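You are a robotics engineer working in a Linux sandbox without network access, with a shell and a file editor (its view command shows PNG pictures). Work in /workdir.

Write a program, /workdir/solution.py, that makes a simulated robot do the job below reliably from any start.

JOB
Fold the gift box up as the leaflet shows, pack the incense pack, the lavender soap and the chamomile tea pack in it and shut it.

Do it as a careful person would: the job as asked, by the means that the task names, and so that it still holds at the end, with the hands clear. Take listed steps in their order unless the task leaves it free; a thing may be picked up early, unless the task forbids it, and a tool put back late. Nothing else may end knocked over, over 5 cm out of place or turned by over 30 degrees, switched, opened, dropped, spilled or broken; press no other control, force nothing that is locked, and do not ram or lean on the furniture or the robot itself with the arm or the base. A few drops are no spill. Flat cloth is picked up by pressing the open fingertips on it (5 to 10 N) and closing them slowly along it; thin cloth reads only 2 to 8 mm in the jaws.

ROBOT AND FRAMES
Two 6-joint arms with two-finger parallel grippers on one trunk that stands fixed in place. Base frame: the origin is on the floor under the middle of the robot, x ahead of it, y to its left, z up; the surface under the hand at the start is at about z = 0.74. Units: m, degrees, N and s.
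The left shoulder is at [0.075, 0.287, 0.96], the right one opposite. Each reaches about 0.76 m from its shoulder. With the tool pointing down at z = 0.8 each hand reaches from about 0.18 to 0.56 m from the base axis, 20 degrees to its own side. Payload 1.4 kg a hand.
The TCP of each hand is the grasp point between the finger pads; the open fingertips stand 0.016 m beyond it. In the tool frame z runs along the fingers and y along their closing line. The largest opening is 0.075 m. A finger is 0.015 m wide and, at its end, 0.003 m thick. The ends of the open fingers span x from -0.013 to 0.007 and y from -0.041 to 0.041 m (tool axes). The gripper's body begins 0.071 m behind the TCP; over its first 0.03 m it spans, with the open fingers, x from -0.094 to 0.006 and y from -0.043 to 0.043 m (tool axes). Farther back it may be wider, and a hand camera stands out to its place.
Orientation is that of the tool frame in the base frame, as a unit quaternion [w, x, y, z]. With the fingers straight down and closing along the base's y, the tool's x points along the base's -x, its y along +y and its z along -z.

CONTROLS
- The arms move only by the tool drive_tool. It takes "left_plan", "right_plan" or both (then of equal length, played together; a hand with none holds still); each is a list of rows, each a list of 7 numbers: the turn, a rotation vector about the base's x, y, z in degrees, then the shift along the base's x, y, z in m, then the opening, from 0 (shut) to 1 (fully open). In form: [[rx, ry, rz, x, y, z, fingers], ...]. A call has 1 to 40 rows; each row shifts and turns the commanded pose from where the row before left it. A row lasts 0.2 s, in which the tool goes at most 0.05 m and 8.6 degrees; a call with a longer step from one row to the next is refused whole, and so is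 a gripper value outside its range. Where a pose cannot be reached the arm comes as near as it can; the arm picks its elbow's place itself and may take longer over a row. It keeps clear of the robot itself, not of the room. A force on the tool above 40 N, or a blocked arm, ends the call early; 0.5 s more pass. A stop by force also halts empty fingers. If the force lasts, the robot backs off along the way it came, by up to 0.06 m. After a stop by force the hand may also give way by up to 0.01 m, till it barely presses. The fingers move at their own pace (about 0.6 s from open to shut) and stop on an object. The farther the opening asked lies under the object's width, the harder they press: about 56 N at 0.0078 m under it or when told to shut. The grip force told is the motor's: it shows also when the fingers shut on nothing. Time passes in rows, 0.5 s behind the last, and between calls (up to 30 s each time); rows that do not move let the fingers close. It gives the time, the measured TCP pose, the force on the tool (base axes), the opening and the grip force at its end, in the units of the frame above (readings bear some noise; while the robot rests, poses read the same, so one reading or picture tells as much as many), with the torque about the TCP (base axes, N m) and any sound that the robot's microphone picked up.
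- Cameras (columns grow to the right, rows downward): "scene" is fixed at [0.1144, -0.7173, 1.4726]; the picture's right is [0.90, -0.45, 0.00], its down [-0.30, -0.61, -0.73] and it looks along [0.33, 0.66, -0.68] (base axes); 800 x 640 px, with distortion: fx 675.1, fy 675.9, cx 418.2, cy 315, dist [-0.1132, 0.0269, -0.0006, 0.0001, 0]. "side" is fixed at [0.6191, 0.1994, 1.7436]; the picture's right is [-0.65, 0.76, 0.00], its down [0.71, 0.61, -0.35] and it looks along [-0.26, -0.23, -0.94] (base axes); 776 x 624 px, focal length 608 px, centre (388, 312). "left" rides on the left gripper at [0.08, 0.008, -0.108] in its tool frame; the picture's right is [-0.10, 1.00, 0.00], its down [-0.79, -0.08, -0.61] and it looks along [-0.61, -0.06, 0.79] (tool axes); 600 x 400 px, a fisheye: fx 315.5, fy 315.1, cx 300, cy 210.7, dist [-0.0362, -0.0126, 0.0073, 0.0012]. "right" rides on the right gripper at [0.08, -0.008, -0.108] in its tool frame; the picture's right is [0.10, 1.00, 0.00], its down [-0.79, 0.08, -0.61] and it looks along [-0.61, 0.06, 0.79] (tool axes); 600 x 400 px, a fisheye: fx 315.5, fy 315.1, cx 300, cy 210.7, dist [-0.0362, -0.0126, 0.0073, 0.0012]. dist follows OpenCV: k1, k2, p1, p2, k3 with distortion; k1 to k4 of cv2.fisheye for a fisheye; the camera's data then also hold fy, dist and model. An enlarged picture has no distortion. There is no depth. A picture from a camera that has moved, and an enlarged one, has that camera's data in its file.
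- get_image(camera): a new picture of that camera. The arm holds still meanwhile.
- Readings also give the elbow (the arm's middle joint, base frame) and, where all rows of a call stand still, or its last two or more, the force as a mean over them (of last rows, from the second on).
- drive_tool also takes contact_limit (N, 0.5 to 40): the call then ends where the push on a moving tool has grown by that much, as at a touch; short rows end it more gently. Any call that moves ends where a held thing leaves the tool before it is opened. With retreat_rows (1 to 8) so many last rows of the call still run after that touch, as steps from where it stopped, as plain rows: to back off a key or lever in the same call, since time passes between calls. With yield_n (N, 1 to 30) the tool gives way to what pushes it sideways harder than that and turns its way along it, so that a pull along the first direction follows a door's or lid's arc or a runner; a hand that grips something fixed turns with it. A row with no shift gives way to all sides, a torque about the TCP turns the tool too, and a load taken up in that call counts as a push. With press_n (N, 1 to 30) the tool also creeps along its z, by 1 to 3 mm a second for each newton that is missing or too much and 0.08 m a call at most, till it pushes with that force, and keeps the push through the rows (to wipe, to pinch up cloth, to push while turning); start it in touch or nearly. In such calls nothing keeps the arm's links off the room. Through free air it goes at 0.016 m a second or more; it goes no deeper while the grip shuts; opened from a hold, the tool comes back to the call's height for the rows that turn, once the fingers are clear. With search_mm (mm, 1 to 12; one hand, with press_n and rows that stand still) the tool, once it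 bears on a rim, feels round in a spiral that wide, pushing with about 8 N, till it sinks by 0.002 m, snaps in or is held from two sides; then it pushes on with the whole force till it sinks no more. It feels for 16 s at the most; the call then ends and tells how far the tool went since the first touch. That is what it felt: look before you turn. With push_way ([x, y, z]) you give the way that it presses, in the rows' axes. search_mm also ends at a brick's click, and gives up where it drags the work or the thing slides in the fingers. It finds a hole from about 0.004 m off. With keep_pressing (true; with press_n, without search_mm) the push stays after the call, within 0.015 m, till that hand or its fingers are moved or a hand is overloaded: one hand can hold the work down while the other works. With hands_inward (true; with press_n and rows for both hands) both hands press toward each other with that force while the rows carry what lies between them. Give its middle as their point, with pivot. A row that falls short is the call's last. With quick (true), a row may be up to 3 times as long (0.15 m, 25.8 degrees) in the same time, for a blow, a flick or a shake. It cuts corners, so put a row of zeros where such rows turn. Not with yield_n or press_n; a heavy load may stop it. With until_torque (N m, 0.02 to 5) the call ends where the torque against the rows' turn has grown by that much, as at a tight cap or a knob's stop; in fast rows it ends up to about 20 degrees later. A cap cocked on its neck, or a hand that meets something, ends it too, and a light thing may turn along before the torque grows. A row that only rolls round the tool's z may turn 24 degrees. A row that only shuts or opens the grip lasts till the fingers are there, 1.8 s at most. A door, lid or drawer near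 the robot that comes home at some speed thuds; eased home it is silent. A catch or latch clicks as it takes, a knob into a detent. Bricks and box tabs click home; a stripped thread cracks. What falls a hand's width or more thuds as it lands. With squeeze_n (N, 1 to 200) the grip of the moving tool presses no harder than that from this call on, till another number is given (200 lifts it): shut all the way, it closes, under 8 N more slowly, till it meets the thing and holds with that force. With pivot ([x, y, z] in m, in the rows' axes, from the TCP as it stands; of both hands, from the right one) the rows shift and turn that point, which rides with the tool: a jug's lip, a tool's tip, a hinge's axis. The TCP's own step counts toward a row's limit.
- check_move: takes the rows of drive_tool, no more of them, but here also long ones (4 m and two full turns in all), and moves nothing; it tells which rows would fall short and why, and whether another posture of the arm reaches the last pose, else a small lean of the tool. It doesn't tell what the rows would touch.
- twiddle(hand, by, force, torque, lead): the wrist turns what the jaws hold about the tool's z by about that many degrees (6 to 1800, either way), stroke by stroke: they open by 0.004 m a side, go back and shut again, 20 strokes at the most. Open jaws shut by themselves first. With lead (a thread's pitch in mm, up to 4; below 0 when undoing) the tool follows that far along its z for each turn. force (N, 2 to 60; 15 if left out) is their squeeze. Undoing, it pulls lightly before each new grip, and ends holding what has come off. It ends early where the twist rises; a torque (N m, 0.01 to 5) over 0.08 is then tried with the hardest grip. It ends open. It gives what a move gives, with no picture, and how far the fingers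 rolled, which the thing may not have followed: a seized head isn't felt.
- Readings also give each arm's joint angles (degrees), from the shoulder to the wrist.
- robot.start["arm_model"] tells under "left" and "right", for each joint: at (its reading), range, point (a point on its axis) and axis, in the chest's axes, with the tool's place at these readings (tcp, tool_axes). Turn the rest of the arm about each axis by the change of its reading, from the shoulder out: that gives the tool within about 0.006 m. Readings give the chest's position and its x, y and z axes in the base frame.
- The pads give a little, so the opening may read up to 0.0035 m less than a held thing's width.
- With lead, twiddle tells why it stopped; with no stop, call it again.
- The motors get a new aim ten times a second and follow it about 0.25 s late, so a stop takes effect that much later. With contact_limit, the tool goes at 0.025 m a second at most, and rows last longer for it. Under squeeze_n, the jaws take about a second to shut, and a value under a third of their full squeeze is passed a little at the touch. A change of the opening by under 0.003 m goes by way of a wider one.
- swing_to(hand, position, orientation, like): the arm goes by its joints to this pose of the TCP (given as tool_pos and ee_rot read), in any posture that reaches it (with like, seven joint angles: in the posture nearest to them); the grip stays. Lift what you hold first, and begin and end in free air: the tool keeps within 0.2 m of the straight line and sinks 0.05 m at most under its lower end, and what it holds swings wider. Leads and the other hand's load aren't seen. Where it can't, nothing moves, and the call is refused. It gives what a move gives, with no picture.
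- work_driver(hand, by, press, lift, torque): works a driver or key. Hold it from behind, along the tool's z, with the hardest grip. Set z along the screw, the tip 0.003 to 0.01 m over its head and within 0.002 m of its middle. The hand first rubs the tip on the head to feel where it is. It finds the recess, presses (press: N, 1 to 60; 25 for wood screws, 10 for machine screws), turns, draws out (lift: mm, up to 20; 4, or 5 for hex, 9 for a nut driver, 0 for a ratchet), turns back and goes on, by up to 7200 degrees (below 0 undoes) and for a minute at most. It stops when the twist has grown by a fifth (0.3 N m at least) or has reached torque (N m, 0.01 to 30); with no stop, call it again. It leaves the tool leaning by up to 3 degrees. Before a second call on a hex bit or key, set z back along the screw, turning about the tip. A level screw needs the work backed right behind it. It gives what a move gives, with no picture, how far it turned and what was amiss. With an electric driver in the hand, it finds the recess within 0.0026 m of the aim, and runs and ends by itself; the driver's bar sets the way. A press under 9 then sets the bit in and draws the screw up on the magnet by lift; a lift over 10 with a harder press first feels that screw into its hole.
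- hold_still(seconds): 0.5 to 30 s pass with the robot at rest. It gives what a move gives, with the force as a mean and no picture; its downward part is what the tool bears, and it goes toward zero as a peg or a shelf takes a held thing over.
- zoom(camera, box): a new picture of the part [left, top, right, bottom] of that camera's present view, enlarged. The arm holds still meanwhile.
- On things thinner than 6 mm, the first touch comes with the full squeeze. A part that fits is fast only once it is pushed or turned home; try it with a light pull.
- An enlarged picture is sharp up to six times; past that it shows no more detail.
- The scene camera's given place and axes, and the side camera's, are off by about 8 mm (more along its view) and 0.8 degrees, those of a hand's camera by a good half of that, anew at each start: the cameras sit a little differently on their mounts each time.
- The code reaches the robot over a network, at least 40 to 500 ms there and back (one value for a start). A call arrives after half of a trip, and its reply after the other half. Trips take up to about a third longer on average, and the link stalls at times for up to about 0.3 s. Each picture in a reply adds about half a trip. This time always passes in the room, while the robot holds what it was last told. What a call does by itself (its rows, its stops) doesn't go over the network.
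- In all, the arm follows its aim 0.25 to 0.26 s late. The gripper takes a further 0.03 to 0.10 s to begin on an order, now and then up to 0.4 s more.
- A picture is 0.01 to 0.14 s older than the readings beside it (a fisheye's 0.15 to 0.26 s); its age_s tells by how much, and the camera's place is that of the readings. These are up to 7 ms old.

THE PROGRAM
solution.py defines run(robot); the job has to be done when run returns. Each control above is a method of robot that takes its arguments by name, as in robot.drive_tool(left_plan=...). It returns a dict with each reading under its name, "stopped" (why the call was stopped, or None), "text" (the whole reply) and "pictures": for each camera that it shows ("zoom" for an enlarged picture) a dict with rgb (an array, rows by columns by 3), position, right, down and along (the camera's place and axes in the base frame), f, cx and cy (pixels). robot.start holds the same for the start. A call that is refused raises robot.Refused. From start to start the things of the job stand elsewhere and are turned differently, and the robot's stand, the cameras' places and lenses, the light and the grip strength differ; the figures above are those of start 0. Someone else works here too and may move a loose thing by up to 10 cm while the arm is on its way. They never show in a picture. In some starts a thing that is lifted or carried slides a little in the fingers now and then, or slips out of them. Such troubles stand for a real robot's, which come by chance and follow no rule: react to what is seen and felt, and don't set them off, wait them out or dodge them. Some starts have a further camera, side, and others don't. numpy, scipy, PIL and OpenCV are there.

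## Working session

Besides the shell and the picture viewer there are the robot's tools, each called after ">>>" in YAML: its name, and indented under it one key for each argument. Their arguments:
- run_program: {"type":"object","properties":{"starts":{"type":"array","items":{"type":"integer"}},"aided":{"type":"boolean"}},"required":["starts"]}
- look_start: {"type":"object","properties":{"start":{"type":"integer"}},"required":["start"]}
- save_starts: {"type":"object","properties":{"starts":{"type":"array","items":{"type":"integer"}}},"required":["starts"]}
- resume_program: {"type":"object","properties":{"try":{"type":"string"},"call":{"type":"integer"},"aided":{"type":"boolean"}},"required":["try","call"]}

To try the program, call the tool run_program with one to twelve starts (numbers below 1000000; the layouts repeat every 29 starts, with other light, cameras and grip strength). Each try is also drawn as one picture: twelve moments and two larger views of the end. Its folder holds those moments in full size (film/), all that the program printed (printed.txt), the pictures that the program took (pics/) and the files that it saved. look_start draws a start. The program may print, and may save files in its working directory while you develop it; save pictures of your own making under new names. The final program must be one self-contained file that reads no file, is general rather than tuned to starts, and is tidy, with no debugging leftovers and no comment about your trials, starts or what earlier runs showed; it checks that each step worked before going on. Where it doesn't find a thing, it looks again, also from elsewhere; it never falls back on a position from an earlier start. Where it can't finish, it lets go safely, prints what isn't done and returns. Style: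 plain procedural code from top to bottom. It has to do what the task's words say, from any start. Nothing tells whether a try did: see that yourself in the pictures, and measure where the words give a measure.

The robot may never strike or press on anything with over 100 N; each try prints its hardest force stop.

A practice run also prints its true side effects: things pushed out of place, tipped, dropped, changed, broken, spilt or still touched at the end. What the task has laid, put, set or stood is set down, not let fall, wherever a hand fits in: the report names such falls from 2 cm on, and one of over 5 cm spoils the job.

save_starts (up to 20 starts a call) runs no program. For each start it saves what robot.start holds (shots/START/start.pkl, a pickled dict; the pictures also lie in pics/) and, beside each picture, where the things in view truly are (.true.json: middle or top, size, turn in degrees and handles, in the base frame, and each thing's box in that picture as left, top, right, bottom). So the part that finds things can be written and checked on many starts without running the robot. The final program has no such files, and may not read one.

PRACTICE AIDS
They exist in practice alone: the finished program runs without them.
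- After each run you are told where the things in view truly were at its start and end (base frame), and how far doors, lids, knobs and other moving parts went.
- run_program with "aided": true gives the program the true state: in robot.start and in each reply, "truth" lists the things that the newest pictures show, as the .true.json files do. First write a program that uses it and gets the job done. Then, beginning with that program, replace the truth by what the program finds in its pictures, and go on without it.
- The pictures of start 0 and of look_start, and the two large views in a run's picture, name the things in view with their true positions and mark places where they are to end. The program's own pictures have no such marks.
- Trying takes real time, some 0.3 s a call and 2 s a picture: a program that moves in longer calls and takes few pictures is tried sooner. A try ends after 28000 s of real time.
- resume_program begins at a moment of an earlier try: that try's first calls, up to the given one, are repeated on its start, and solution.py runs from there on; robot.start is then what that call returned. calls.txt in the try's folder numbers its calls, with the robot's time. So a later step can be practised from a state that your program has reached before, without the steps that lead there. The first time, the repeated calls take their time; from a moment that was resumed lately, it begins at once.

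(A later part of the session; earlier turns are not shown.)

```bash
cd /workdir; cat fin/1_model.py fin/3_motion.py
```

```text
"""Folds the gift box up from its flat blank, packs the three things in it and shuts it.

Lengths are in mm, angles in degrees. The box frame has its origin on the table under the middle of the box's floor,
X across the box and away from the robot, Y toward the lid and Z up. The steps are written for a lid that lies to the
robot's left; where it lies to the right, all readings, pictures and orders are mirrored.
"""
import re
from collections import namedtuple
from contextlib import suppress
from itertools import product
from types import SimpleNamespace

import cv2
import numpy as np
from scipy.ndimage import maximum_filter1d
from scipy.optimize import least_squares, minimize
from scipy.spatial.transform import Rotation

TABLE = 740.0
CARD = 2.8
X, Y, Z = np.eye(3)
SIDE = {'left': 1, 'right': -1}
ITEMS = {'incense pack': (130, 30, 20), 'lavender soap': (75, 46, 20), 'chamomile tea pack': (80, 50, 21)}

Pose = namedtuple('Pose', 'p R grip')

link = SimpleNamespace()
arms = {hand: SimpleNamespace() for hand in SIDE}
box = SimpleNamespace()
items = {}


class Mishap(Exception):
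    """A step did not go as planned."""


def check(condition, complaint):
    if not condition:
        raise Mishap(complaint)


# ---------------------------------------------------------------- geometry

def turn(vector):
    """Rotation matrix of a rotation vector in degrees."""
    return cv2.Rodrigues(np.radians(np.array(vector, float)))[0]


def turn_of(R):
    return np.degrees(Rotation.from_matrix(R).as_rotvec())


def norm(v):
    return np.linalg.norm(v, axis=-1)


def unit(v):
    return v / (norm(v)[..., None] + 1e-9)


def heading(v):
    return np.degrees(np.arctan2(v[1], v[0]))


def both_halves(half):
    """An outline that is symmetric in X, from its half at X > 0."""
    return half + [(-x, y) for x, y in half[::-1]]


def blank_panels():
    """name: (parent, a point on the crease, the axis about which it folds up, its outline in the flat blank).
    The names that end in + lie at X > 0, those in - at X < 0."""
    panels = {
        'floor': (None, (0, 0), Z, both_halves([(91.6, -81.5), (91.6, 81.5)])),
        'front': ('floor', (0, -81.5), -X, both_halves([(93, -131), (93, -81.5)])),
        'top': ('front', (0, -129.6), -X, both_halves([(89, -136.5), (89, -129.6)])),
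        'inner': ('top', (0, -136.5), -X, both_halves([(86.3, -183.3), (89, -136.5)])),
        'back': ('floor', (0, 81.5), X, both_halves([(91.4, 81.5), (91.4, 130.8)])),
        'lid': ('back', (0, 129.6), X, both_halves([(88.2, 129.6), (88.2, 284)])),
        'flap': ('lid', (0, 282.5), X, both_halves([(82.5, 282.5), (71, 324)])),
    }
    for s in (1, -1):
        side = named('side', s)
        for name, parent, point, axis, outline in (
                ('side', 'floor', (91.6, 0), -s * Y, [(91.6, -79), (139.8, -79), (139.8, 79), (91.6, 79)]),
                ('ear', side, (0, -78.3), -X, [(95, -78.3), (95, -138.7), (128.2, -138.7), (138, -118), (138, -78.3)]),
                ('rear', side, (0, 78.3), X, [(95, 78.3), (138, 78.3), (138, 114.5), (128.1, 134.4), (95, 134.4)]),
                ('tab', 'inner', (0, 0), Z, [(33, -183.3), (33, -186.3), (68, -186.3), (68, -183.3)]),
                ('wing', 'lid', (87.2, 0), -s * Y, [(87.2, 136.5), (96, 138.4), (103.6, 143.2), (116.6, 159.4),
                                                    (127.5, 180.5), (127.5, 262), (87.2, 277)])):
            panels[named(name, s)] = (parent, (s * point[0], point[1]), axis, [(s * x, y) for x, y in outline][::s])
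    return panels


def named(kind, s):
    return kind + ('+' if s > 0 else '-')


PANELS = blank_panels()


def panel_frames(angles):
    """For each panel (R, t), which carry a point of the flat blank to its place in the box frame."""
    frames = {None: (np.eye(3), CARD / 2 * Z)}
    for name, (parent, point, axis, _) in PANELS.items():
        R, t = frames[parent]
        fold, point = turn(axis * angles.get(name, 0)), np.array([*point, 0.0])
        frames[name] = (R @ fold, t + R @ (point - fold @ point))
    return frames


def stacked_frames(angles):
    frames = panel_frames(angles)
    return np.array([frames[name][0] for name in PANELS]), np.array([frames[name][1] for name in PANELS])


def points_round(outline, spacing):
    """Points along a closed outline, with its corners."""
    corners = np.array(outline, float)
    return np.vstack([np.linspace(a, b, int(norm(b - a) / spacing) + 1, endpoint=False)
                      for a, b in zip(corners, np.roll(corners, -1, 0))])


def cuboid(size, centre, yaw):
    rim = points_round(both_halves([(size[0] / 2, -size[1] / 2), (size[0] / 2, size[1] / 2)]), 45)
    return np.vstack([np.c_[rim, np.full(len(rim), z)] for z in (-size[2] / 2, size[2] / 2)]) @ turn(yaw * Z).T + centre


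def shoulder(hand):
    return np.array([60.0, 300 * SIDE[hand], 960])


def joint_margin(hand, pose):
    """How far (degrees) the arm's tightest joint stays from its limit at this pose (base frame); below 0 out of reach."""
    wrist = pose.p - pose.R @ [44, 0, 166.3] - shoulder(hand)
    swing = turn(heading(wrist) * Z)
    along = swing.T @ pose.R[:, 2]
    pitch, lean = np.degrees([np.arctan2(-along[0], -along[2]), np.arcsin(along[1])])
    reach = swing.T @ wrist - 20 * X + turn(pitch * Y) @ (74 * Z)
    upper, fore = 264, np.hypot(245, 60)
    cosine = (reach @ reach - upper ** 2 - fore ** 2) / (2 * upper * fore)
    if cosine > 1:
        return upper + fore - norm(reach) - 12
    bend = np.arccos(max(cosine, -1))
    lift = np.degrees(np.arctan2(reach[0], reach[2]) - np.arctan2(fore * np.sin(bend), upper + fore * np.cos(bend)))
    elbow = np.degrees(bend - np.arctan2(245, 60))
    roll = heading((swing @ turn(pitch * Y) @ turn(lean * X)).T @ -pose.R[:, 0])
    return min(88 - abs(lift), 85 - abs(elbow), 88 - abs(pitch - lift - elbow + 90), 88 - abs(lean), 118 - abs(roll),
               np.degrees(bend) - 12)


def hand_balls(pose):
    """The hand's bulk as balls round the camera, the motor, the fingers and their sliders: their centres and radii."""
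    fingers = [(x, s * (y + pose.grip / 2), z, 14) for s in (1, -1) for x, y, z in ((-12, -5, -5), (-84, 10, -58), (-7, 10, -62))]
    balls = np.array([(82, 0, -120, 30), (-44, 0, -100, 45), *fingers])
    return pose.p + balls[:, :3] @ pose.R.T, balls[:, 3]


def at_ease(hand, pose, above=45):
    """Whether the arm reaches this pose (base frame) and so much room above it, clear of the robot's own stand."""
    centres, radii = hand_balls(pose)
    return (centres[:, 0] - radii).min() > 177 and min(joint_margin(hand, shifted(pose, up * Z)) for up in (0, above)) > 6


# ---------------------------------------------------------------- talking to the robot

HIGH = TABLE + 245
ANYWHERE = (20, 6)


def real(hand):
    """The robot's own name for this hand."""
    return hand if link.mirror > 0 else {'left': 'right', 'right': 'left'}[hand]


def reflection():
    return np.diag([1.0, link.mirror, 1.0])


def reading(reply, hand):
    w, x, y, z = reply[real(hand) + '_ee_rot']
    M = reflection()
    return Pose(M @ reply[real(hand) + '_tool_pos'] * 1000, M @ Rotation.from_quat([x, y, z, w]).as_matrix() @ M,
                reply[real(hand) + '_grip_width'] * 1000)


def take_stock(mirror):
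    """Sets the arms' state up from the latest readings, plain (1) or mirrored (-1). A hand truly lies off its reading
    by a shift and a turn: `bias` is their usual size, `error` what the latest look showed."""
    link.mirror = mirror
    for hand, arm in arms.items():
        arm.read = arm.command = reading(link.reply, hand)
        arm.error = arm.bias = (np.zeros(3), np.eye(3))
        arm.cast = None
        tool, camera = reading(link.robot.start, hand), link.robot.start['pictures'][real(hand)]
        axes = reflection() @ np.array([camera['right'], camera['down'], camera['along']]).T * [mirror, 1, 1]
        arm.mount = (tool.R.T @ (reflection() @ camera['position'] * 1000 - tool.p),
                     tool.R.T @ Rotation.from_matrix(axes).as_matrix())


def ask(control, **arguments):
    """Calls one of the robot's controls, and counts the clicks that it hears."""
    try:
        reply = getattr(link.robot, control)(**arguments)
    except link.robot.Refused as refusal:
        raise Mishap(f'the robot refused a call ({refusal})')
    link.clicks += sum(line.count('click') for line in reply['text'].split('\n') if line.startswith('heard'))
    dev_called(reply)  #D
    return reply


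def call(control, **arguments):
    link.reply = ask(control, **arguments)
    for hand, arm in arms.items():
        arm.read = reading(link.reply, hand)
    return link.reply


def wait(seconds):
    call('hold_still', seconds=float(seconds))


def picture(hand):
    """A new picture of this hand's camera once the arm is at rest, with its colours sorted and its place as well as it
    is known."""
    arm = arms[hand]
    for _ in range(5):
        before = arm.read.p
        wait(0.5)
        if norm(arm.read.p - before) < 3:
            break
    camera = ask('get_image', camera=real(hand))['pictures'][real(hand)]
    rgb = cv2.GaussianBlur(camera['rgb'][:, ::link.mirror].astype(np.float32), (0, 0), 0.7)
    if arm.cast is None:
        arm.cast = colour_cast(rgb)
    p, R = arm.read.p + arm.error[0], arm.error[1] @ arm.read.R
    view = SimpleNamespace(rgb=np.float32(np.minimum(rgb / np.exp(np.insert(arm.cast, 1, 0)), 255)), dist=camera['dist'],
                           focal=np.array([camera['f'], camera['fy']]), tool=p, eye=p + R @ arm.mount[0], axes=R @ arm.mount[1],
                           centre=np.array([camera['cx'] if link.mirror > 0 else rgb.shape[1] - 1 - camera['cx'], camera['cy']]))
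    view.hidden = own_hand(view, arm.mount, arm.read.grip)
    view.colours = sort_colours(view)
    view.evidence = card_evidence(view)
    dev_view(hand, view)  #D
    return view


# ---------------------------------------------------------------- poses

def aim(yaw, pitch=0, roll=0):
    """Tool axes with the fingers down and the camera's side toward `yaw`. The fingers then swing toward the camera's
    side by `pitch`, and along their closing line by `roll`."""
    return turn(yaw * Z) @ np.diag([1.0, -1, -1]) @ turn(pitch * Y) @ turn(-roll * X)


def tip_at(point, R, grip=0, finger=0):
    """The pose that puts the end of one finger's pad (1 or -1), or the middle between both (0), at this point."""
    return Pose(np.array(point, float) - R @ [0, finger * grip / 2, 16], R, grip)


def tip_of(pose):
    return pose.p + 16 * pose.R[:, 2]


def shifted(pose, shift, grip=None):
    return Pose(pose.p + shift, pose.R, pose.grip if grip is None else grip)


def backed(pose, distance):
    return shifted(pose, -distance * pose.R[:, 2])


def swung(pose, point, vector):
    R = turn(vector)
    return Pose(point + R @ (pose.p - point), R @ pose.R, pose.grip)


def to_box(pose):
    return Pose(box.axes.T @ (pose.p - box.origin), box.axes.T @ pose.R, pose.grip)


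def to_base(pose):
    return Pose(box.origin + box.axes @ pose.p, box.axes @ pose.R, pose.grip)


def corrected(hand, pose):
    """A pose in the arm's own terms, as it truly lies in the box frame."""
    shift, R = arms[hand].error
    return to_box(Pose(pose.p + shift, R @ pose.R, pose.grip))


def measured(hand):
    return corrected(hand, arms[hand].read)


def commanded(hand):
    return corrected(hand, arms[hand].command)


def sink(hand, point, force):
    """How far the command must lie below this point of the box frame for the soft arm to press on it with that force."""
    return force * norm((box.origin + box.axes @ point - shoulder(hand))[:2]) ** 2 / 1.05e5


# ---------------------------------------------------------------- moving

def between(a, b, speed=30, spin=7):
    shift, vector = b.p - a.p, turn_of(b.R @ a.R.T)
    count = int(max(1, np.ceil(norm(shift) / speed - 1e-6), np.ceil(norm(vector) / spin - 1e-6)))
    return [Pose(a.p + shift * f, turn(vector * f) @ a.R, a.grip + (b.grip - a.grip) * f if b.grip else 0)
            for f in np.arange(1, count + 1) / count]


def row(a, b):
    M = reflection()
    return [*map(float, M @ turn_of(b.R @ a.R.T) * link.mirror), *map(float, M @ (b.p - a.p) / 1000), float(min(b.grip / 75, 1))]


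def drive(paths, jolts=0, **options):
    """Plays the hands' paths, one pose a row. A call that breaks off harmlessly is taken up again, and so many
    stops by force as `jolts` allows."""
    breaks = 0
    while any(paths.values()):
        count = min(40, max(map(len, paths.values())))
        plans = {}
        for hand, path in paths.items():
            path += [path[-1] if path else arms[hand].command] * (count - len(path))
            plans[real(hand) + '_plan'] = [row(a, b) for a, b in zip([arms[hand].command] + path, path[:count])]
        reply = call('drive_tool', **plans, **options)
        stop = reply['stopped'] or ''
        short = [hand for hand in paths if re.search(f'^{real(hand)}.*reach', reply['text'], re.MULTILINE)]
        stopped_row = re.search(r'row (\d+)', stop)
        done = min(int(stopped_row[1]), count) if stopped_row else count
        for hand, arm in arms.items():
            if hand in paths:
                arm.command, paths[hand] = paths[hand][done - 1], paths[hand][done:]
            if stop or hand in short:
                goal, arm.command = arm.command, arm.read._replace(grip=arm.command.grip)
                if hand in paths and (stop or paths[hand] or norm(goal.p - arm.read.p) > (15 if breaks else 6)):
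                    paths[hand] = between(arm.command, goal) + paths[hand] + [(paths[hand] or [goal])[-1]]
        breaks += bool(stop or short)
        jolts -= bool(stop) and 'left the tool' not in stop
        check(jolts >= 0, 'the arm met something')
        check(breaks < 4, 'the arm cannot follow its path')


def move(speed=30, spin=7, linger=1, jolts=0, **ways):
    """Takes each hand that is named through its poses, which are given in the box frame."""
    paths = {}
    for hand, poses in ways.items():
        path, (shift, R) = [arms[hand].command], arms[hand].error
        for pose in map(to_base, poses):
            path += between(path[-1], Pose(pose.p - shift, R.T @ pose.R, pose.grip), speed, spin)
        paths[hand] = path[1:] + path[-1:] * linger
    drive(paths, jolts)


def go(hand, *poses, **pace):
    move(**{hand: poses}, **pace)


def nudge(hand, shift, **pace):
    go(hand, shifted(commanded(hand), shift), **pace)


def jaws(hand, opening, squeeze=200):
    """Opens or shuts the fingers, and gives the width at which they stand."""
    drive({hand: [arms[hand].command._replace(grip=opening)] * (3 if opening else 5)}, jolts=2, squeeze_n=squeeze)
    dev_state('jaws', hand)  #D
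    return arms[hand].read.grip


def settle(hand, pose, near, rounds=3):
    """Corrects the command until the soft arm has truly come to this pose."""
    for _ in range(rounds):
        now, command = measured(hand), commanded(hand)
        shift, R = pose.p - now.p, pose.R @ now.R.T
        if norm(shift) < near and norm(turn_of(R)) < 1:
            return
        go(hand, Pose(command.p + shift, R @ command.R, pose.grip))


def within_reach(hand, pose):
    """This pose (base frame), moved toward or away from the shoulder, or else also set upright, as far as the arm needs it."""
    out = (pose.p - shoulder(hand)) * [1, 1, 0]
    steps = sorted((step for step in range(-400, 200, 10) if norm(out) + step > 220), key=abs)
    poses = (Pose(pose.p + step * unit(out), R, pose.grip) for R in (pose.R, aim(heading(pose.R[:, 0]), -10)) for step in steps)
    return next((near for near in poses if joint_margin(hand, near) > 8), pose)


def travel(hand, goal):
    """To a pose (box frame) over the top of everything; the wrist turns by way of its middle position."""
    arms[hand].error = arms[hand].bias
    start, end = (within_reach(hand, pose._replace(p=np.r_[pose.p[:2], max(pose.p[2], HIGH)]))
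                  for pose in (arms[hand].command, to_base(goal)))
    middle = (start.p + end.p) / 2
    middle = within_reach(hand, Pose(middle, aim(heading(shoulder(hand) - middle)), goal.grip))
    go(hand, *map(to_box, (start, middle, end)), goal, spin=8)


def rest_pose(hand):
    return to_box(Pose(np.array([290.0, 330 * SIDE[hand], HIGH]), aim(180), 75))


def let_go():
    """Opens the fingers, draws them off whatever they touch and takes both hands up out of the way."""
    for hand, arm in arms.items():
        arm.error = arm.bias
        if arm.command.grip < 30 and arm.read.grip > 1:
            jaws(hand, min(arm.read.grip + 16, 75))
    for hand in sorted(SIDE, key=lambda hand: -arms[hand].read.p[2]):
        if arms[hand].read.p[2] < HIGH - 20:
            with suppress(Mishap):
                go(hand, backed(measured(hand)._replace(grip=arms[hand].command.grip), 60), speed=15)
        travel(hand, rest_pose(hand))


# ---------------------------------------------------------------- keeping track of the box

def look(hand, free=None, slack=(8, 3), moved=False, guesses=(), least=20):
    """Measures the box, and the creases in `free`, with this hand's camera. What differs from the expected is put down
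    to the arm's error or, if the box may have `moved`, to the box. `guesses` are other states it may be in.
    `slack` is the expected error of its place and turn; at `least` so many points of its edges must agree."""
    arm = arms[hand]
    view, places = picture(hand), [(box.origin, box.axes)]
    D.lag = box.axes.T @ (arm.read.p - arm.command.p)  #D
    if arm.command.grip > 0 or arm.read.grip < 1:
        # At a stop the robot resets its command, not quite to the pose that it reports. A free hand shows where it lies.
        arm.command = shifted(arm.command, 0.4 * (arm.read.p - arm.command.p))
    if slack == ANYWHERE:
        places += likely_places([view], box.angles, *places[0], range(-100, 101, 25), range(-100, 101, 25), range(-24, 25, 12))
    fit = fit_box(view, places, [box.angles] + [{**box.angles, **guess} for guess in guesses], free or {}, slack)
    dev_fit(hand, fit, free, slack, guesses)  #D
    check(fit.count >= least and fit.bare < 0.3, 'the box is not as it was thought to be')
    box.angles = fit.angles
    R = fit.axes @ arm.mount[1].T
    p = fit.eye - R @ arm.mount[0]
    if moved:
        box.axes = turn(turn_of(arm.bias[1] @ arm.read.R @ R.T)[2] * Z)
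        box.origin = np.r_[(arm.read.p - box.axes @ p)[:2], TABLE]
    arm.error = (box.origin + box.axes @ p - arm.read.p, box.axes @ R @ arm.read.R.T)


def survey():
    """Four pictures of the table from high up, from other places at each attempt."""
    views, aside = [], (0, 40, -40, 70)[link.attempt % 4]
    for arm in arms.values():
        arm.error = arm.bias
    for x, y, outward, pitch in ((360, 290, -60, 8), (320, 240, 25, 0)):
        move(**{hand: [to_box(Pose(np.array([x, s * (y + aside), HIGH]), aim(180 + s * outward, pitch), 0))]
                for hand, s in SIDE.items()}, spin=8, linger=3)
        views += [picture(hand) for hand in SIDE]
    move(**{hand: [rest_pose(hand)] for hand in SIDE})
    return views


def find_box(views, yaws, spread, guesses=({},)):
    """Searches the whole table for the box, turned by one of these angles give or take `spread`, in one of these states."""
    free = {'back': 12, 'lid': 8} if box.angles['back'] > 10 else {}
    fits = []
    for yaw, guess in product(yaws, guesses):
        angles = {**box.angles, **guess}
        for place in likely_places(views, angles, TABLE * Z, turn(yaw * Z), range(220, 550, 40), range(-280, 281, 40),
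                                   range(-spread, spread + 1, 15)):
            state = fit_silhouette(views, *place, angles, free, (30, 10))[1:]
            fits.append((sum(fit_box(view, [state[:2]], state[2:], {}, (25, 5)).score for view in views), *state[:2], angles))
    score, box.origin, box.axes, box.angles = max(fits, key=lambda fit: fit[0])
    link.note('find_box', [round(fit[0]) for fit in fits], dev_box())  #D
    check(score > 80, 'the box is not to be seen')
```

```bash
cd /workdir; sed -n 1,340p fin/4_box.py
```

```text
# ---------------------------------------------------------------- getting hold of the blank

# Where the box lies (x, y, turn) while its sides and its ears are folded.
SIDE_PLACES = {1: (341, -91, 15), -1: (385, -92, -4)}
EAR_PLACE = (381, -105, 11)


def place_box(x, y, yaw):
    """Moves the box frame, so that a hand which holds the box takes it along with its next move."""
    box.origin, box.axes = np.array([x, y, TABLE], float), turn(yaw * Z)


def flat_spot(hand, y, limits, shift=np.zeros(3), twist=0):
    """The pose (box frame) in which this hand touches the blank at this Y, where the arm will be most at ease once the
    blank has been shifted and twisted by so much."""
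    x = np.clip(345 - (box.origin + box.axes @ (turn(twist * Z) @ (y * Y) + shift))[0], *limits)
    return tip_at([x, y, 0], box.axes.T @ aim(180 - 30 * SIDE[hand], -8))


def calibrate(hand):
    """Measures over the flat blank how the camera sits on this hand, and how the hand lies off its readings."""
    arm, y = arms[hand], 160 if hand == 'left' else -45
    travel(hand, shifted(flat_spot(hand, y, (-55, 20)), 90 * Z, 75))
    look(hand, slack=ANYWHERE, moved=True)
    spot = shifted(flat_spot(hand, y, (-55, 20)), 45 * Z, 75)
    go(hand, spot, linger=3)
    arm.mount = calibrate_mount(picture(hand), arm.mount, arm.read.grip)
    seen, read = [], []
    for outward in (-30, 130):
        go(hand, shifted(spot, box.axes.T @ [0, outward * SIDE[hand], 45]), linger=3)
        look(hand, moved=True, least=50)
        seen.append(measured(hand))
        read.append(arm.read)
    seen_way, read_way = seen[1].p - seen[0].p, read[1].p - read[0].p
    tilt = turn((heading(read_way) - heading(seen_way)) * Z) @ seen[0].R @ read[0].R.T
    link.note('bias', hand, turn_of(tilt), [round(TABLE + a.p[2] - b.p[2], 1) for a, b in zip(seen, read)], round(norm(seen_way) - norm(read_way), 1))  #D
    check(abs(norm(seen_way) - norm(read_way)) < 10 and norm(turn_of(tilt)) < 10, 'the blank has moved meanwhile')
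    arm.bias = ((TABLE + seen[0].p[2] - read[0].p[2]) * Z, tilt)
    look(hand, moved=True)
    travel(hand, rest_pose(hand))


def find_blank():
    """Finds the blank, calibrates both hands over it, and finds the things to pack."""
    find_box(survey(), (0, 180), 60)
    if box.axes[0, 0] < 0:
        take_stock(-link.mirror)
        find_box(survey(), (0,), 60)
    for hand in SIDE:
        calibrate(hand)
    find_items(survey())


# Points on the blank's edge behind which a finger can hook (also at the opposite X), and the way in which it then pushes.
HOOKS = {'left': (((77, 303, 0), -X), ((127.5, 230, 0), -X), ((0, 324, 0), -Y), ((108, 269, 0), (-0.35, -0.94, 0))),
         'right': (((88, -165, 0), -X), ((0, -183.3, 0), Y))}


def hooked_way(hand, shift, twist):
    """The first and last pose of a finger that pushes this hand's end of the blank by an edge, if there is one. The
    finger trails behind the hand, or it would dig into the cloth."""
    hooks = HOOKS[hand] if hand == 'left' or box.angles['front'] < 5 else ()
    for lean, (point, push), s, turned in product((20, 32, 8), hooks, (1, -1), (0, 45, -45, 90, -90)):
        point, push = np.multiply([point, push], [s, 1, 1])
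        step = turn(twist * Z) @ point + shift - point
        R = turn(lean * np.cross(Z, push)) @ aim(heading(push) + turned)
        way = tip_at(point - 16 * push, R), tip_at(point + step - 4 * push, R)
        if step @ push > max(4, 0.75 * norm(step), norm(shift) / 3 + abs(twist)) and all(at_ease(hand, to_base(p)) for p in way):
            return way


def pressed_way(hand, shift, twist):
    """The same for a finger that presses on the card, and slips on it a good deal."""
    for y in (300, 260, 215, 160) if hand == 'left' else (-160, -105, -45) if box.angles['front'] < 5 else (-45,):
        spot = flat_spot(hand, y, (-60, 70) if box.angles['side+'] < 10 else (-15, 15), shift, twist)
        step = turn(twist * Z) @ spot.p + shift - spot.p
        way = spot, shifted(spot, step + min(14, 2 * norm(step)) * unit(step))
        if all(at_ease(hand, to_base(pose)) for pose in way):
            break
    return way


def drag_stroke(shift, twist, by_edge):
    ways = {hand: way for hand in SIDE if by_edge and (way := hooked_way(hand, shift, twist))}
    ways = ways or {hand: pressed_way(hand, shift, twist) for hand in SIDE}
    link.note('drag', shift[:2], round(twist), [(h[0], _v(tip_of(way[0])), round(heading(way[0].R[:, 0])), _v(way[0].R[:, 2] * 10)) for h, way in ways.items()])  #D
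    move(**{hand: [shifted(start, 80 * Z), shifted(start, 12 * Z)] for hand, (start, _) in ways.items()}, spin=8)
    for stage, speed in ((0, 8), (1, 10)):
        move(**{hand: [shifted(way[stage], -(1 + sink(hand, way[stage].p, 4)) * Z)] for hand, way in ways.items()}, speed=speed)
        [dev_state(f'  s{stage}', hand) for hand in ways]  #D
    lags = {hand: (tip_of(end) - tip_of(measured(hand))) * [1, 1, 0] for hand, (_, end) in ways.items()}
    move(**{hand: [shifted(commanded(hand), 0.8 * lag)] for hand, lag in lags.items()}, speed=6)
    [dev_state(f'  s2 {_v(tip_of(ways[hand][1]))}', hand) for hand in ways]  #D
    box.origin, box.axes = box.origin + box.axes @ shift, box.axes @ turn(twist * Z)
    move(**{hand: [shifted(measured(hand), up * Z, 0) for up in (5, 80)] for hand in ways}, speed=15)


def drag_box(x, y, yaw, near, judge='right'):
    """Slides the blank to this place with both hands, stroke by stroke, till the `judge` hand finds it near enough.
    After a stroke that has gained little, the fingers try the other way: on the card instead of at its edge, or back."""
    def still_to_go():
        return box.axes.T @ ([x, y, TABLE] - box.origin), turn_of(turn(yaw * Z) @ box.axes.T)[2]

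    def miss():
        return max(norm(still_to_go()[0]), abs(still_to_go()[1]) / 0.4)
    if miss() < near and not link.attempt:
        return
    by_edge, before = True, np.inf
    for stroke in range(12):
        for hand in sorted(SIDE, key=lambda hand: hand != judge):
            lookout = shifted(flat_spot(hand, 185 if hand == 'left' else -115, (-40, 15)), 95 * Z)
            (go if stroke else travel)(hand, lookout)
            look(hand, slack=ANYWHERE if hand == judge else (15, 4), moved=hand == judge)
            if miss() < 9 + 1.5 * stroke:
                return
        shift, twist = still_to_go()
        share = 1 / max(1, norm(shift) / 80, abs(twist) / 18)
        rest = norm(shift) + 3 * abs(twist)
        by_edge, before = by_edge == (rest < max(0.85 * before, before - 15)), rest
        drag_stroke(share * shift, share * twist, by_edge)
    raise Mishap('the blank does not slide to its place')


def holder_axes(hand):
    return aim(180, -15, -25 * SIDE[hand])


def bear_down(hand, force):
    """Makes a hand that touches something press on it with about this force."""
    for _ in range(2):
        lack = min(28, sink(hand, measured(hand).p, force)) - (measured(hand).p - commanded(hand).p)[2]
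        dev_state(f'bear {lack:.0f}', hand)  #D
        if lack > 2:
            nudge(hand, -lack * Z, speed=6)


def hold_down(hand, x, y, force):
    go(hand, tip_at([x, y, 70], holder_axes(hand)), tip_at([x, y, 12], holder_axes(hand)), speed=25)
    go(hand, tip_at([x, y, 4 - min(28, sink(hand, [x, y, 0], force))], holder_axes(hand)), speed=8)
    bear_down(hand, force)


def lift_off(hand):
    go(hand, *(Pose(measured(hand).p + up * Z, holder_axes(hand), 0) for up in (5, 80)), speed=15)


def check_card(hand, complaint):
    check(1 < arms[hand].read.grip < 5, complaint)


def pinch_card(hand, name):
    jaws(hand, 0)
    check_card(hand, f'the fingers missed the panel {name}')


def overbend(hand, name, poses, seconds, kept, **pace):
    """Card keeps about 0.6 of the angle at which it is held for some seconds, so every crease is overbent. The angle
    that it will have `kept` is noted pose by pose, in case the panel slides out of the fingers on the way."""
    for pose, angle in zip(poses, np.linspace(box.angles[name], 0.85 * kept, len(poses))):
        go(hand, pose, linger=0, **pace)
        check_card(hand, f'the panel {name} slid out of the fingers')
        box.angles[name] = angle
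    wait(seconds)
    box.angles[name] = kept
    dev_state('dwell', hand)  #D
    check_card(hand, f'the panel {name} slid out of the fingers')


# ---------------------------------------------------------------- leaflet, step 2: the sides

def pinch_ear(s):
    """The flat blank's only handle: the right hand grips a front ear from edge to edge, one finger in the cut beside it."""
    def pose(dx, dy, height):
        return tip_at([s * (92.9 + dx), -139.2 + dy, height], aim(90 - 5 * s), 43, -s)

    def touch(dx, dy):
        """Sets the fingers down, and gives the height at which the arm reads the inner one."""
        settle('right', pose(dx, dy, clear + 3.5), 0.7)
        look('right', slack=(4, 2), least=35)
        settle('right', pose(dx, dy, clear), 0.5)
        nudge('right', -(clear + depth) * Z, speed=4, linger=2)
        dev_state('down', 'right')  #D
        read = arms['right'].read
        return (tip_of(read) - s * 21.5 * read.R[:, 1])[2]
    go('right', pose(0, 0, 60), pose(5, -8, 24), linger=2)
    look('right', slack=(12, 4), moved=True)
    clear, depth = 4.5 + box.angles[named('side', s)] / 8, 1 + sink('right', pose(0, 0, 0).p, 3)
    table = touch(4, -13)
    for dx, dy in ((0, 1.3), (0, 0), (-1, -0.7), (1, -0.7), (0, -1.5), (-2, -1.2), (2, -1.2)):
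        nudge('right', (clear + depth + 6.5) * Z, speed=6)
        height = touch(dx, dy) - table
        link.note('height', round(height, 2))  #D
        if height < 1.3:
            return check(24 < jaws('right', 0) < 36, 'the ear slid out of the fingers')
    raise Mishap('the fingers find no hold on the ear')


def on_side(s, angle, radius, grip=0, height=0):
    """The left hand astride a side that stands at this angle, its tip that far from the crease."""
    R = turn(s * (90 - angle) * Y)
    return tip_at(np.array([91.6 * s, 42, CARD / 2 + height]) + radius * R[:, 2], R @ aim(90, -35), grip)


def fold_side(s):
    """The right hand raises the side a little by its ear. The left hand takes the side over and creases it."""
    name, other, ears = named('side', s), named('side', -s), (named('ear', s), named('rear', s))
    lean, raised, folding, end = (68, 52, (365, -100, 11), SIDE_PLACES[-1]) if s > 0 else (75, 50, (350, -100, 16), EAR_PLACE)
    ready = tip_at([10, 120, 130], aim(105, -20), 54)

    def astride(angle, radius):
        aside = 35 * s * np.sin(np.radians(lean - min(angle, lean))) / np.sin(np.radians(lean))
        return shifted(on_side(s, lean, radius, 44), aside * X)
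    if link.attempt:
        travel('left', ready)
        look('left', {name: 6, **dict.fromkeys(ears, 4)}, (12, 4), guesses=[{name: angle} for angle in (0, 25, 55, 85)])
        if box.angles[name] < 10:
            box.angles[name] = 0
    drag_box(*SIDE_PLACES[s], near=0 if s > 0 else 20, judge='left')
    go('left', ready)
    by_ear = box.angles[name] < 42
    if by_ear:
        go('right', tip_at([50 * s, -150, 110], aim(120), 60))
        pinch_ear(s)
        held, start = commanded('right'), box.angles[name]
        hinge = tip_of(held) - s * 21.5 * held.R[:, 1] + Z
        go('right', *(swung(held, hinge, -s * angle * Y) for angle in np.linspace(0, raised - start, 4)[1:]), spin=4)
        box.angles[name] = raised
        check(arms['right'].read.grip > 24, 'the ear slid out of the fingers')
    go('left', shifted(astride(box.angles[name], 62), [-20 * s, 10, 15]), astride(box.angles[name], 58), speed=25)
    look('left', {other: 2, name: 6}, (10, 4))
    angle = box.angles[name]
    check(angle > 40, 'the side did not rise')
    settle('left', astride(angle, 50), 2, rounds=1)
    nudge('left', astride(angle, 20).p - measured('left').p, speed=12)
    settle('left', astride(angle, 20), 2.5, rounds=2)
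    jaws('left', 0)
    if by_ear:
        jaws('right', 41)
        off = commanded('right')
        go('right', shifted(off, [0, -15, 18]), shifted(off, [0, -35, 25]), tip_at([100 * s, -190, 70], aim(90, 0, 30 * s), 50),
           tip_at([-60, -230, 110], aim(120), 60))
    check_card('left', 'the fingers missed the side')
    box.origin = box.origin + box.axes @ (astride(angle, 20).p - on_side(s, lean, 20).p)
    box.angles[name] = lean
    look('left', {name: 3}, (6, 3), moved=True)
    radius = np.clip(norm((tip_of(measured('left')) - [91.6 * s, 0, CARD / 2])[::2]), 14, 32)
    go('left', on_side(s, 90, radius, height=3), linger=0)
    place_box(*folding)
    press = -sink('left', 90 * s * X, 3)
    go('left', on_side(s, 90, radius, height=3), speed=12, spin=3)
    overbend('left', name, [on_side(s, angle, radius, height=press) for angle in np.linspace(90, 150, 7)], 10, 85, spin=5)
    box.angles.update(dict.fromkeys(ears, -13))
    go('left', *(on_side(s, angle, radius, height=press / 2) for angle in (134, 119, 103, 88)), on_side(s, 88, radius, height=3),
       spin=6, linger=0)
    place_box(*end)
    go('left', on_side(s, 88, radius, height=3), on_side(s, 88, radius, height=-1), speed=12, spin=3)
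    jaws('left', 40)
    go('left', on_side(s, 90, 75, 40), speed=12, spin=3)
    look('left', {other: 2, name: 5}, (12, 4), moved=True)
    check(box.angles[name] > 74, 'the side sprang back')


# ---------------------------------------------------------------- leaflet, step 3: the four ears

def on_ear(name, angle, away, grip=0, height=29, skew=0):
    """A hand astride an ear from above, its camera toward the ear's free end or `away` from it."""
    s, end = (1 if name[-1] == '+' else -1), (1 if name.startswith('rear') else -1)
    direction = end * (90 + s * angle)
    point = np.array([92.6 * s, 78.3 * end, height + (0 if away else 2)]) + (31 if away else 43) * turn(direction * Z)[:, 0]
    return tip_at(point, aim(direction + 180 * away + s * end * skew, 0 if away else (29 - height) / 4), grip)


def fold_ear(hand, name, away, skew, entry):
    def pose(angle, height):
        return on_ear(name, angle, away, 56 if link.attempt else 40, height, skew)
    go(hand, entry, pose(box.angles[name], 75), pose(box.angles[name], 60), spin=8)
    look(hand, {'side+': 2, 'side-': 2, name: 5})
    start = box.angles[name]
    go(hand, pose(start, 58), pose(start, 29), speed=15)
    pinch_card(hand, name)
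    overbend(hand, name, [on_ear(name, angle, away) for angle in np.linspace(start + skew, 149, 9)], 8, 88)
    go(hand, *(on_ear(name, angle, away) for angle in (128, 106, 85)), linger=0)
    jaws(hand, 24)
    go(hand, on_ear(name, 85, away, 24, 70))


def fold_ears():
    drag_box(*EAR_PLACE, near=20)
    if min(box.angles[name] for name in ('ear+', 'ear-', 'rear-')) < 80:
        go('left', tip_at([0, 150, 120], aim(135, -15), 60), tip_at([55, 240, 80], holder_axes('left'), 60))
        hold_down('left', 55, 240, 7)
        for name, away, skew, entry in (('ear+', False, 0, tip_at([60, -130, 100], aim(200), 40)),
                                        ('ear-', True, 15, tip_at([0, -110, 90], aim(170), 40)),
                                        ('rear-', True, 0, tip_at([-70, 40, 90], aim(250), 40))):
            if box.angles[name] < 80:
                fold_ear('right', name, away, skew, entry)
    go('right', tip_at([-20, -60, 100], aim(180), 40), tip_at([0, -140, 80], holder_axes('right')))
    hold_down('right', 0, -150, 7)
    if measured('left').p[2] < 60:
        lift_off('left')
    if box.angles['rear+'] < 80:
        fold_ear('left', 'rear+', False, 0, tip_at([70, 150, 90], aim(120), 40))
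    lift_off('right')
    go('left', tip_at([40, 130, 130], aim(150), 40), rest_pose('left'))


# ---------------------------------------------------------------- leaflet, steps 4 and 5: the front wall

ROLLED = {'front': 90, 'top': 82, 'inner': 98, 'side+': 88, 'side-': 88}
HALF_ROLLED = {'front': 50, 'top': 55, 'inner': 60}
WALL_STATES = ({'front': 0, 'top': 0, 'inner': 0}, {'front': 25, 'top': 0, 'inner': 0}, {'front': 48, 'top': 25, 'inner': 8}, HALF_ROLLED, ROLLED)


def look_over_wall(guesses=()):
    travel('right', tip_at([-50, -80, 130], aim(180, -15), 40))
    look('right', slack=ANYWHERE, moved=True, guesses=guesses)


def look_at_front():
    go('right', tip_at([0, -130, 130], aim(150), 40), tip_at([-70, -150, 120], aim(180, -25, 15), 60))
    look('right', {'front': 5, 'top': 5 if link.attempt else 0.5}, (12, 4), moved=True, guesses=WALL_STATES if link.attempt else ())


def start_front_crease():
    """Tips the box forward by a side, so that the table bends the front wall up enough for a finger to get under it."""
    def pose(tilt, grip=0, height=24, press=0):
        return shifted(swung(tip_at([92.3, -42, height], aim(90, -25), grip), -81.5 * Y, tilt * X), -press * Z)
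    go('left', rest_pose('left'))
    go('right', tip_at([60, -80, 110], aim(130), 40), pose(0, 40, 62))
    look('right', {'side+': 2, 'side-': 2}, moved=True)
    go('right', pose(0, 40, 58), pose(0, 40), speed=15)
    pinch_card('right', 'side+')
    go('right', *(pose(tilt, press=3) for tilt in np.linspace(0, 55, 6)), spin=4, linger=2)
    box.angles['front'] = 24
    wait(5)
    go('right', *(pose(tilt) for tilt in np.linspace(55, 0, 6)), spin=4)
    jaws('right', 40)
    go('right', pose(0, 40, 70))
```

```bash
cd /workdir; sed -n 340,670p fin/4_box.py
```

```text
    go('right', pose(0, 40, 70))


def on_wall(height, grip, roll=0, inward=0):
    return tip_at([0, inward - 78.3, height], aim(180, -10, roll), grip)


def push_inner_wall():
    """One finger pushes the wall up and its inner half over the ears."""
    def pose(front, top, inner, radius, slope, grip, gap, lead=0):
        R, t = panel_frames({'front': front, 'top': top, 'inner': inner})['inner']
        return tip_at(R @ [0, -136.5 - radius, -CARD / 2 - gap] + t + lead * Y, aim(180, -10, 90 - slope), grip, 1)
    start = box.angles['front']
    go('right', tip_at([0, -225, 70], aim(180, -10, 35)), shifted(pose(start, 0, 0, 28, 55, 0, 18), -35 * Y),
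       pose(start, 0, 0, 28, 55, 0, 14), speed=20)
    for stage in ((40, 5, 5, 26, 55, 0, 2, 3), (60, 12, 8, 26, 58, 10, 2, 6), (78, 15, 10, 28, 62, 35, 2, 9), (90, 30, 12, 30, 65, 50, 2, 12),
                  (90, 50, 25, 32, 65, 54, 0, 10), (90, 65, 45, 35, 68, 54, -2, 6), (90, 75, 62, 38, 72, 48, -4, 2)):
        go('right', pose(*stage), speed=10, jolts=1)


def guide_inner_wall():
    """The same for a wall that is bent over from before, and would only curl up: the other finger props it meanwhile."""
    way = [tip_at([0, y, z], aim(180, -10 - roll / 5, roll), grip, 1) for y, z, roll, grip in (
        (-170, 115, 40, 62), (-145, 78, 60, 62), (-109, 76, 60, 62), (-79, 82, 60, 62), (-46, 83, 58, 60),
        (-41, 64, 38, 46), (-38, 50, 18, 42), (-42, 36, 6, 38), (-49, 22, 3, 32))]
    go('right', *way[:2], speed=20)
    for pose in way[2:]:
        go('right', pose, speed=10, spin=5, jolts=1)


def roll_front_wall():
    """While the left hand holds the box down, the right one rolls the wall over the ears and presses its halves together."""
    go('left', tip_at([0, 60, 120], holder_axes('left')))
    hold_down('left', 0, 25, 9)
    look('right', slack=(4, 2))
    link.clicks = 0
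    if box.angles['front'] + box.angles['top'] < 60:
        push_inner_wall()
    else:
        guide_inner_wall()
    box.angles.update(HALF_ROLLED)
    go('right', on_wall(4, 34, 10, 4), on_wall(-6, 30, 3, 2), speed=5, spin=4, jolts=1)
    dev_state('low', 'right')  #D
    lift_off('left')
    go('left', tip_at([0, 200, 150], holder_axes('left')))
    go('right', on_wall(2, 30), on_wall(3, 14), speed=6, spin=4, linger=0, jolts=1)
    if not (7 < jaws('right', 0) < 12 and tip_of(measured('right'))[2] < 17):
        jaws('right', 70)
        raise Mishap('the inner wall did not come down')
    box.angles.update(ROLLED)
    jaws('right', 13)
    stroke_inner_wall()


def stroke_inner_wall():
    """Presses the wall's halves together, and lets the pads slide down them, which takes the tabs into their slots."""
    if link.clicks < 2:
        go('right', on_wall(15, 13), speed=8)
        jaws('right', 0)
        jaws('right', 0, 9)
        nudge('right', -(8 + sink('right', -78 * Y, 17)) * Z, speed=4, linger=2)
        dev_state('stroke', 'right')  #D
        if link.clicks < 2:
            jaws('right', 0, 4)
        else:
            go('right', shifted(measured('right'), -2 * Z, 0), speed=8)
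        jaws('right', 13)
    go('right', on_wall(12, 24), on_wall(72, 24), speed=15)


def seat_tabs():
    """Presses on the wall's top until both tabs have clicked home."""
    for force in (10, 18):
        if link.clicks < 2:
            go('right', tip_at([0, -76, 75], aim(90), 30), spin=8)
            look('right', moved=True)
            settle('right', tip_at([0, -76, 62], aim(90)), 1.5, rounds=2)
            above = commanded('right')
            nudge('right', -(10 + sink('right', -76 * Y, force)) * Z, speed=6, linger=2)
            dev_state('seat', 'right')  #D
            go('right', shifted(above, 15 * Z))


def fold_front_wall():
    if link.attempt:
        look_over_wall(WALL_STATES)
    if box.angles['front'] < 80:
        drag_box(*EAR_PLACE, near=25)
        look_at_front()
    if box.angles['front'] < 15:
        start_front_crease()
        look_at_front()
        check(box.angles['front'] > 15, 'the front wall did not rise')
    if box.angles['front'] < 80:
        roll_front_wall()
    elif link.clicks < 2:
        go('right', on_wall(75, 30), on_wall(15, 30), speed=15)
        stroke_inner_wall()
    seat_tabs()
    check(link.clicks >= 2 or link.attempt > 2, 'the tabs did not click home')
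    go('left', rest_pose('left'))


# ---------------------------------------------------------------- leaflet, steps 6 and 7: back wall, wings and flap

def wall_grip(tilt=0):
    return shifted(swung(tip_at([0, -78.3, 18], aim(180, -25)), 81.5 * Y, -tilt * X), -2 * Z)


def holds_wall():
    return arms['right'].command.grip == 0 and 7 < arms['right'].read.grip < 12


def grip_wall(grip):
    go('right', shifted(grip, 55 * Z, 30))
    go('right', shifted(grip, 0, 30), speed=15)
    jaws('right', 0, 28)
    check(holds_wall(), 'the fingers missed the front wall')


def slide_box(x, y, yaw):
    held = commanded('right')
    place_box(x, y, yaw)
    go('right', shifted(held, Z), held, speed=10, spin=3)


def carry_box(x, y, yaw):
    """The right hand slides the box to this place by its front wall, and keeps hold of it. Close to the robot's
    stand only an upright hand fits in."""
    if not holds_wall():
        look_over_wall()
        if not at_ease('right', to_base(wall_grip())):
            grip_wall(tip_at([28, -78.3, 20], aim(180, 4)))
            slide_box(x, y, yaw)
            release_wall()
            look_over_wall()
        grip_wall(wall_grip())
    slide_box(x, y, yaw)


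def release_wall():
    jaws('right', 14)
    jaws('right', 30)
    nudge('right', 60 * Z)


def behind_lid(back, lid, y, gap=3):
    """The shut left hand on the outside of the lid, at the blank's Y."""
    R, t = panel_frames({'back': back, 'lid': lid})['lid']
    return tip_at(R @ [0, y, -CARD / 2 - gap] + t, aim(180, -10, -35))


def lid_guesses(steps):
    return [{'back': box.angles['back'] + step} for step in steps]


def look_at_lid(steps=(-12, 12)):
    travel('left', tip_at([-60, 230, 220], aim(180, -25, -20), 60))
    look('left', {'back': 5, 'lid': 3}, (12, 4), guesses=lid_guesses(steps))


def get_behind_lid(y):
    back, lid = box.angles['back'], box.angles['lid']
    ready = behind_lid(back, lid, y, 25)
    go('left', Pose(np.r_[0, ready.p[1] + 55, 230], ready.R, 0), shifted(ready, 55 * Y), behind_lid(back, lid, y, 20))


def raise_back_wall():
    """Tips the box backward, so that the table starts the crease, and then pushes the lid up and over."""
    carry_box(388, -118, 7)
    if link.attempt:
        look_at_lid((-20, 20, 40))
    if box.angles['back'] < 12:
        go('left', rest_pose('left'))
        go('right', *(wall_grip(tilt) for tilt in np.linspace(0, 50, 5)), spin=4)
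        box.angles['back'] = 17
        wait(6)
        go('right', *(wall_grip(tilt) for tilt in np.linspace(50, 0, 5)), spin=4)
        check(holds_wall(), 'the front wall slid out of the fingers')
        look_at_lid((-10, 8))
        check(box.angles['back'] > 10, 'the back wall did not rise')
    get_behind_lid(300)
    stages = [stage for stage in ((35, 3), (55, 6), (75, 12), (88, 22), (90, 38)) if stage[0] > box.angles['back']]
    go('left', *(behind_lid(*stage, 300) for stage in stages), speed=15)
    box.angles.update(back=44, lid=16)
    wait(9)
    go('left', behind_lid(75, 25, 300), behind_lid(55, 15, 300), shifted(behind_lid(55, 15, 300), [0, 60, 15]), speed=20)


def astride_panel(name, point, direction, up, angles, grip=0):
    """A hand that grips a panel at this point of the blank, its fingers along `direction` in the panel's plane."""
    z, y = turn(direction * Z)[:, 0], up * Z
    R, t = panel_frames({**box.angles, **angles})[name]
    return tip_at(R @ [*point, 0] + t, R @ np.array([np.cross(y, z), y, z]).T, grip)


def lid_still_up():
    if box.angles['back'] < 25:
        box.angles['lid'] = min(box.angles['lid'], 20)
        raise_back_wall()


def fold_wing(s):
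    name = named('wing', s)

    def pose(angle, grip=0):
        return astride_panel(name, (118 * s, 244), -98 if s > 0 else -86, -s, {name: angle}, grip)
    carry_box(*((385, -120, 15) if s > 0 else (400, -125, 15)))
    if link.attempt:
        look_at_lid()
        lid_still_up()
        travel('left', backed(pose(0, 58), 75))
    go('left', backed(pose(0, 58), 62), backed(pose(0, 58), 45), spin=8)
    look('left', {'back': 4, 'lid': 2, name: 0.5}, (10, 3), guesses=lid_guesses((-8, 8)))
    start = box.angles[name]
    go('left', backed(pose(start, 58), 40), pose(start, 58), speed=15)
    settle('left', pose(start, 58), 4, rounds=1)
    pinch_card('left', name)
    overbend('left', name, [pose(angle) for angle in np.linspace(start, 157, 9)], 9, 90)
    go('left', *(pose(angle) for angle in (134, 111, 88)), linger=0)
    jaws('left', 24)
    go('left', backed(pose(88, 24), 60))
    box.angles.update(back=box.angles['back'] - 3, lid=box.angles['lid'] - 1)


def fold_flap():
    """The flap is creased less than the wings, so that it will press on the front wall and keep the lid shut."""
    def pose(back, lid, flap, grip=0):
        return astride_panel('flap', (0, 302), -50, -1, {'back': back, 'lid': lid, 'flap': flap}, grip)
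    carry_box(372, -115, 0)
    if link.attempt:
        look_at_lid()
        lid_still_up()
    ready = backed(pose(box.angles['back'], box.angles['lid'], 0, 70), 55)
    lookout = shifted(ready, -(45 + 12 * link.attempt) * ready.R[:, 1])
    if link.attempt:
        travel('left', lookout)
    go('left', lookout, spin=8)
    look('left', {'back': 4, 'lid': 2, 'flap': 8 if link.attempt else 2}, (10, 3), guesses=lid_guesses((-8, 8)))
    start = np.array([box.angles[name] for name in ('back', 'lid', 'flap')])
    go('left', backed(pose(*start, 70), 45), pose(*start, 70), speed=15)
    pinch_card('left', 'flap')
    change = [19, 6, 128] - start
    shares = ((0.25, 0.15), (0.5, 0.3), (0.75, 0.45), (1, 0.6), (1, 0.8), (1, 1))
    overbend('left', 'flap', [pose(*(start + change * [lower, lower, fold])) for lower, fold in shares], 9, 73, speed=15, spin=5)
    go('left', pose(19, 6, 109), pose(23, 8, 90), pose(29, 11, 77), speed=15, spin=5, linger=0)
    jaws('left', 24)
    go('left', backed(pose(29, 11, 77, 24), 50), speed=15)
    box.angles.update(back=23, lid=16)
    travel('left', rest_pose('left'))


PACKING_PLACE = (372, -30, 12)


def at_packing_place(near):
    return max(norm(box.origin[:2] - PACKING_PLACE[:2]), 3 * abs(heading(box.axes[:, 0]) - PACKING_PLACE[2])) < near


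def set_box_down():
    carry_box(*PACKING_PLACE)
    release_wall()
    look_over_wall()
    look('right', {'back': 5}, guesses=lid_guesses((-10, 10)))
    travel('right', rest_pose('right'))


# ---------------------------------------------------------------- leaflet, step 8: shutting the lid

SHUT = {'back': 89, 'lid': 92, 'flap': 87}
SPRUNG = {'back': 51, 'lid': 46, 'flap': 80}
LID_STATES = (SHUT, SPRUNG, {'back': 85, 'lid': 75}, {'back': 48, 'lid': 24}, {'back': 25, 'lid': 16})


def shoehorn(lean, grip, depth=11):
    """The right hand astride the front wall, leaning out, so that its inner finger guides the flap in."""
    R = aim(180, -10, lean)
    return tip_at(np.array([0, -73, 53.5]) + depth * R[:, 2], R, grip, 1)


def lid_is_shut():
    travel('left', tip_at([-70, 130, 220], aim(180, -5, -20), 60))
    look('left', {'back': 4, 'lid': 4}, (15, 5), moved=True, guesses=LID_STATES)
    travel('left', rest_pose('left'))
    return box.angles['back'] + box.angles['lid'] > 173


def shut_lid():
    if link.attempt and lid_is_shut():
        return
    look_over_wall()
    if not at_packing_place(25):
        set_box_down()
        look_over_wall()
    look_at_lid()
    go('right', on_wall(75, 26), on_wall(36, 26))
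    jaws('right', 0, 20)
    check(holds_wall(), 'the fingers missed the front wall')
    get_behind_lid(258)
    stages = [stage for stage in ((50, 14), (65, 16)) if sum(stage) > box.angles['back'] + box.angles['lid']]
    lid = max(22, box.angles['lid'])
    go('left', *(behind_lid(*stage, 258) for stage in stages), behind_lid(85, lid, 258), speed=15)
    go('right', shoehorn(0, 22), shoehorn(20, 22), shoehorn(40, 22), speed=10, spin=6)
    box.angles.update(SPRUNG)
    go('left', *(behind_lid(90, angle, 252 - angle / 5) for angle in (36, 44, 52, 60) if angle > lid), speed=8)
    dev_state('60', 'left')  #D
    check(tip_of(measured('left'))[2] < 126, 'a wing has caught on a side')
    for angle, lean, grip in ((65, 28, 18), (70, 18, 14), (75, 12, 12), (82, 10, 12), (87, 10, 12)):
        move(left=[behind_lid(90, angle, 240, 0)], right=[shoehorn(lean, grip)], speed=4, spin=3, linger=2)
        dev_state(str(angle), 'left')  #D
    move(left=[behind_lid(90, 90, 240, -4)], right=[shoehorn(14, 14, 0), shoehorn(20, 16, -15)], speed=3, spin=3)
    dev_state('out', 'left')  #D
    go('right', shoehorn(30, 16, -90), speed=12)
    if tip_of(measured('left'))[2] < 78:
        go('left', behind_lid(90, 90, 245, -14), speed=5)
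        bear_down('left', 7)
        wait(12)
    dev_state('press', 'left')  #D
    go('left', behind_lid(90, 90, 245, 15), speed=3)
    go('left', behind_lid(90, 90, 245, 70), shifted(behind_lid(90, 90, 245, 70), [0, 120, 80]))
    travel('right', rest_pose('right'))
    wait(5)
    box.angles.update(SHUT)
    check(lid_is_shut(), 'the lid sprang open')
```

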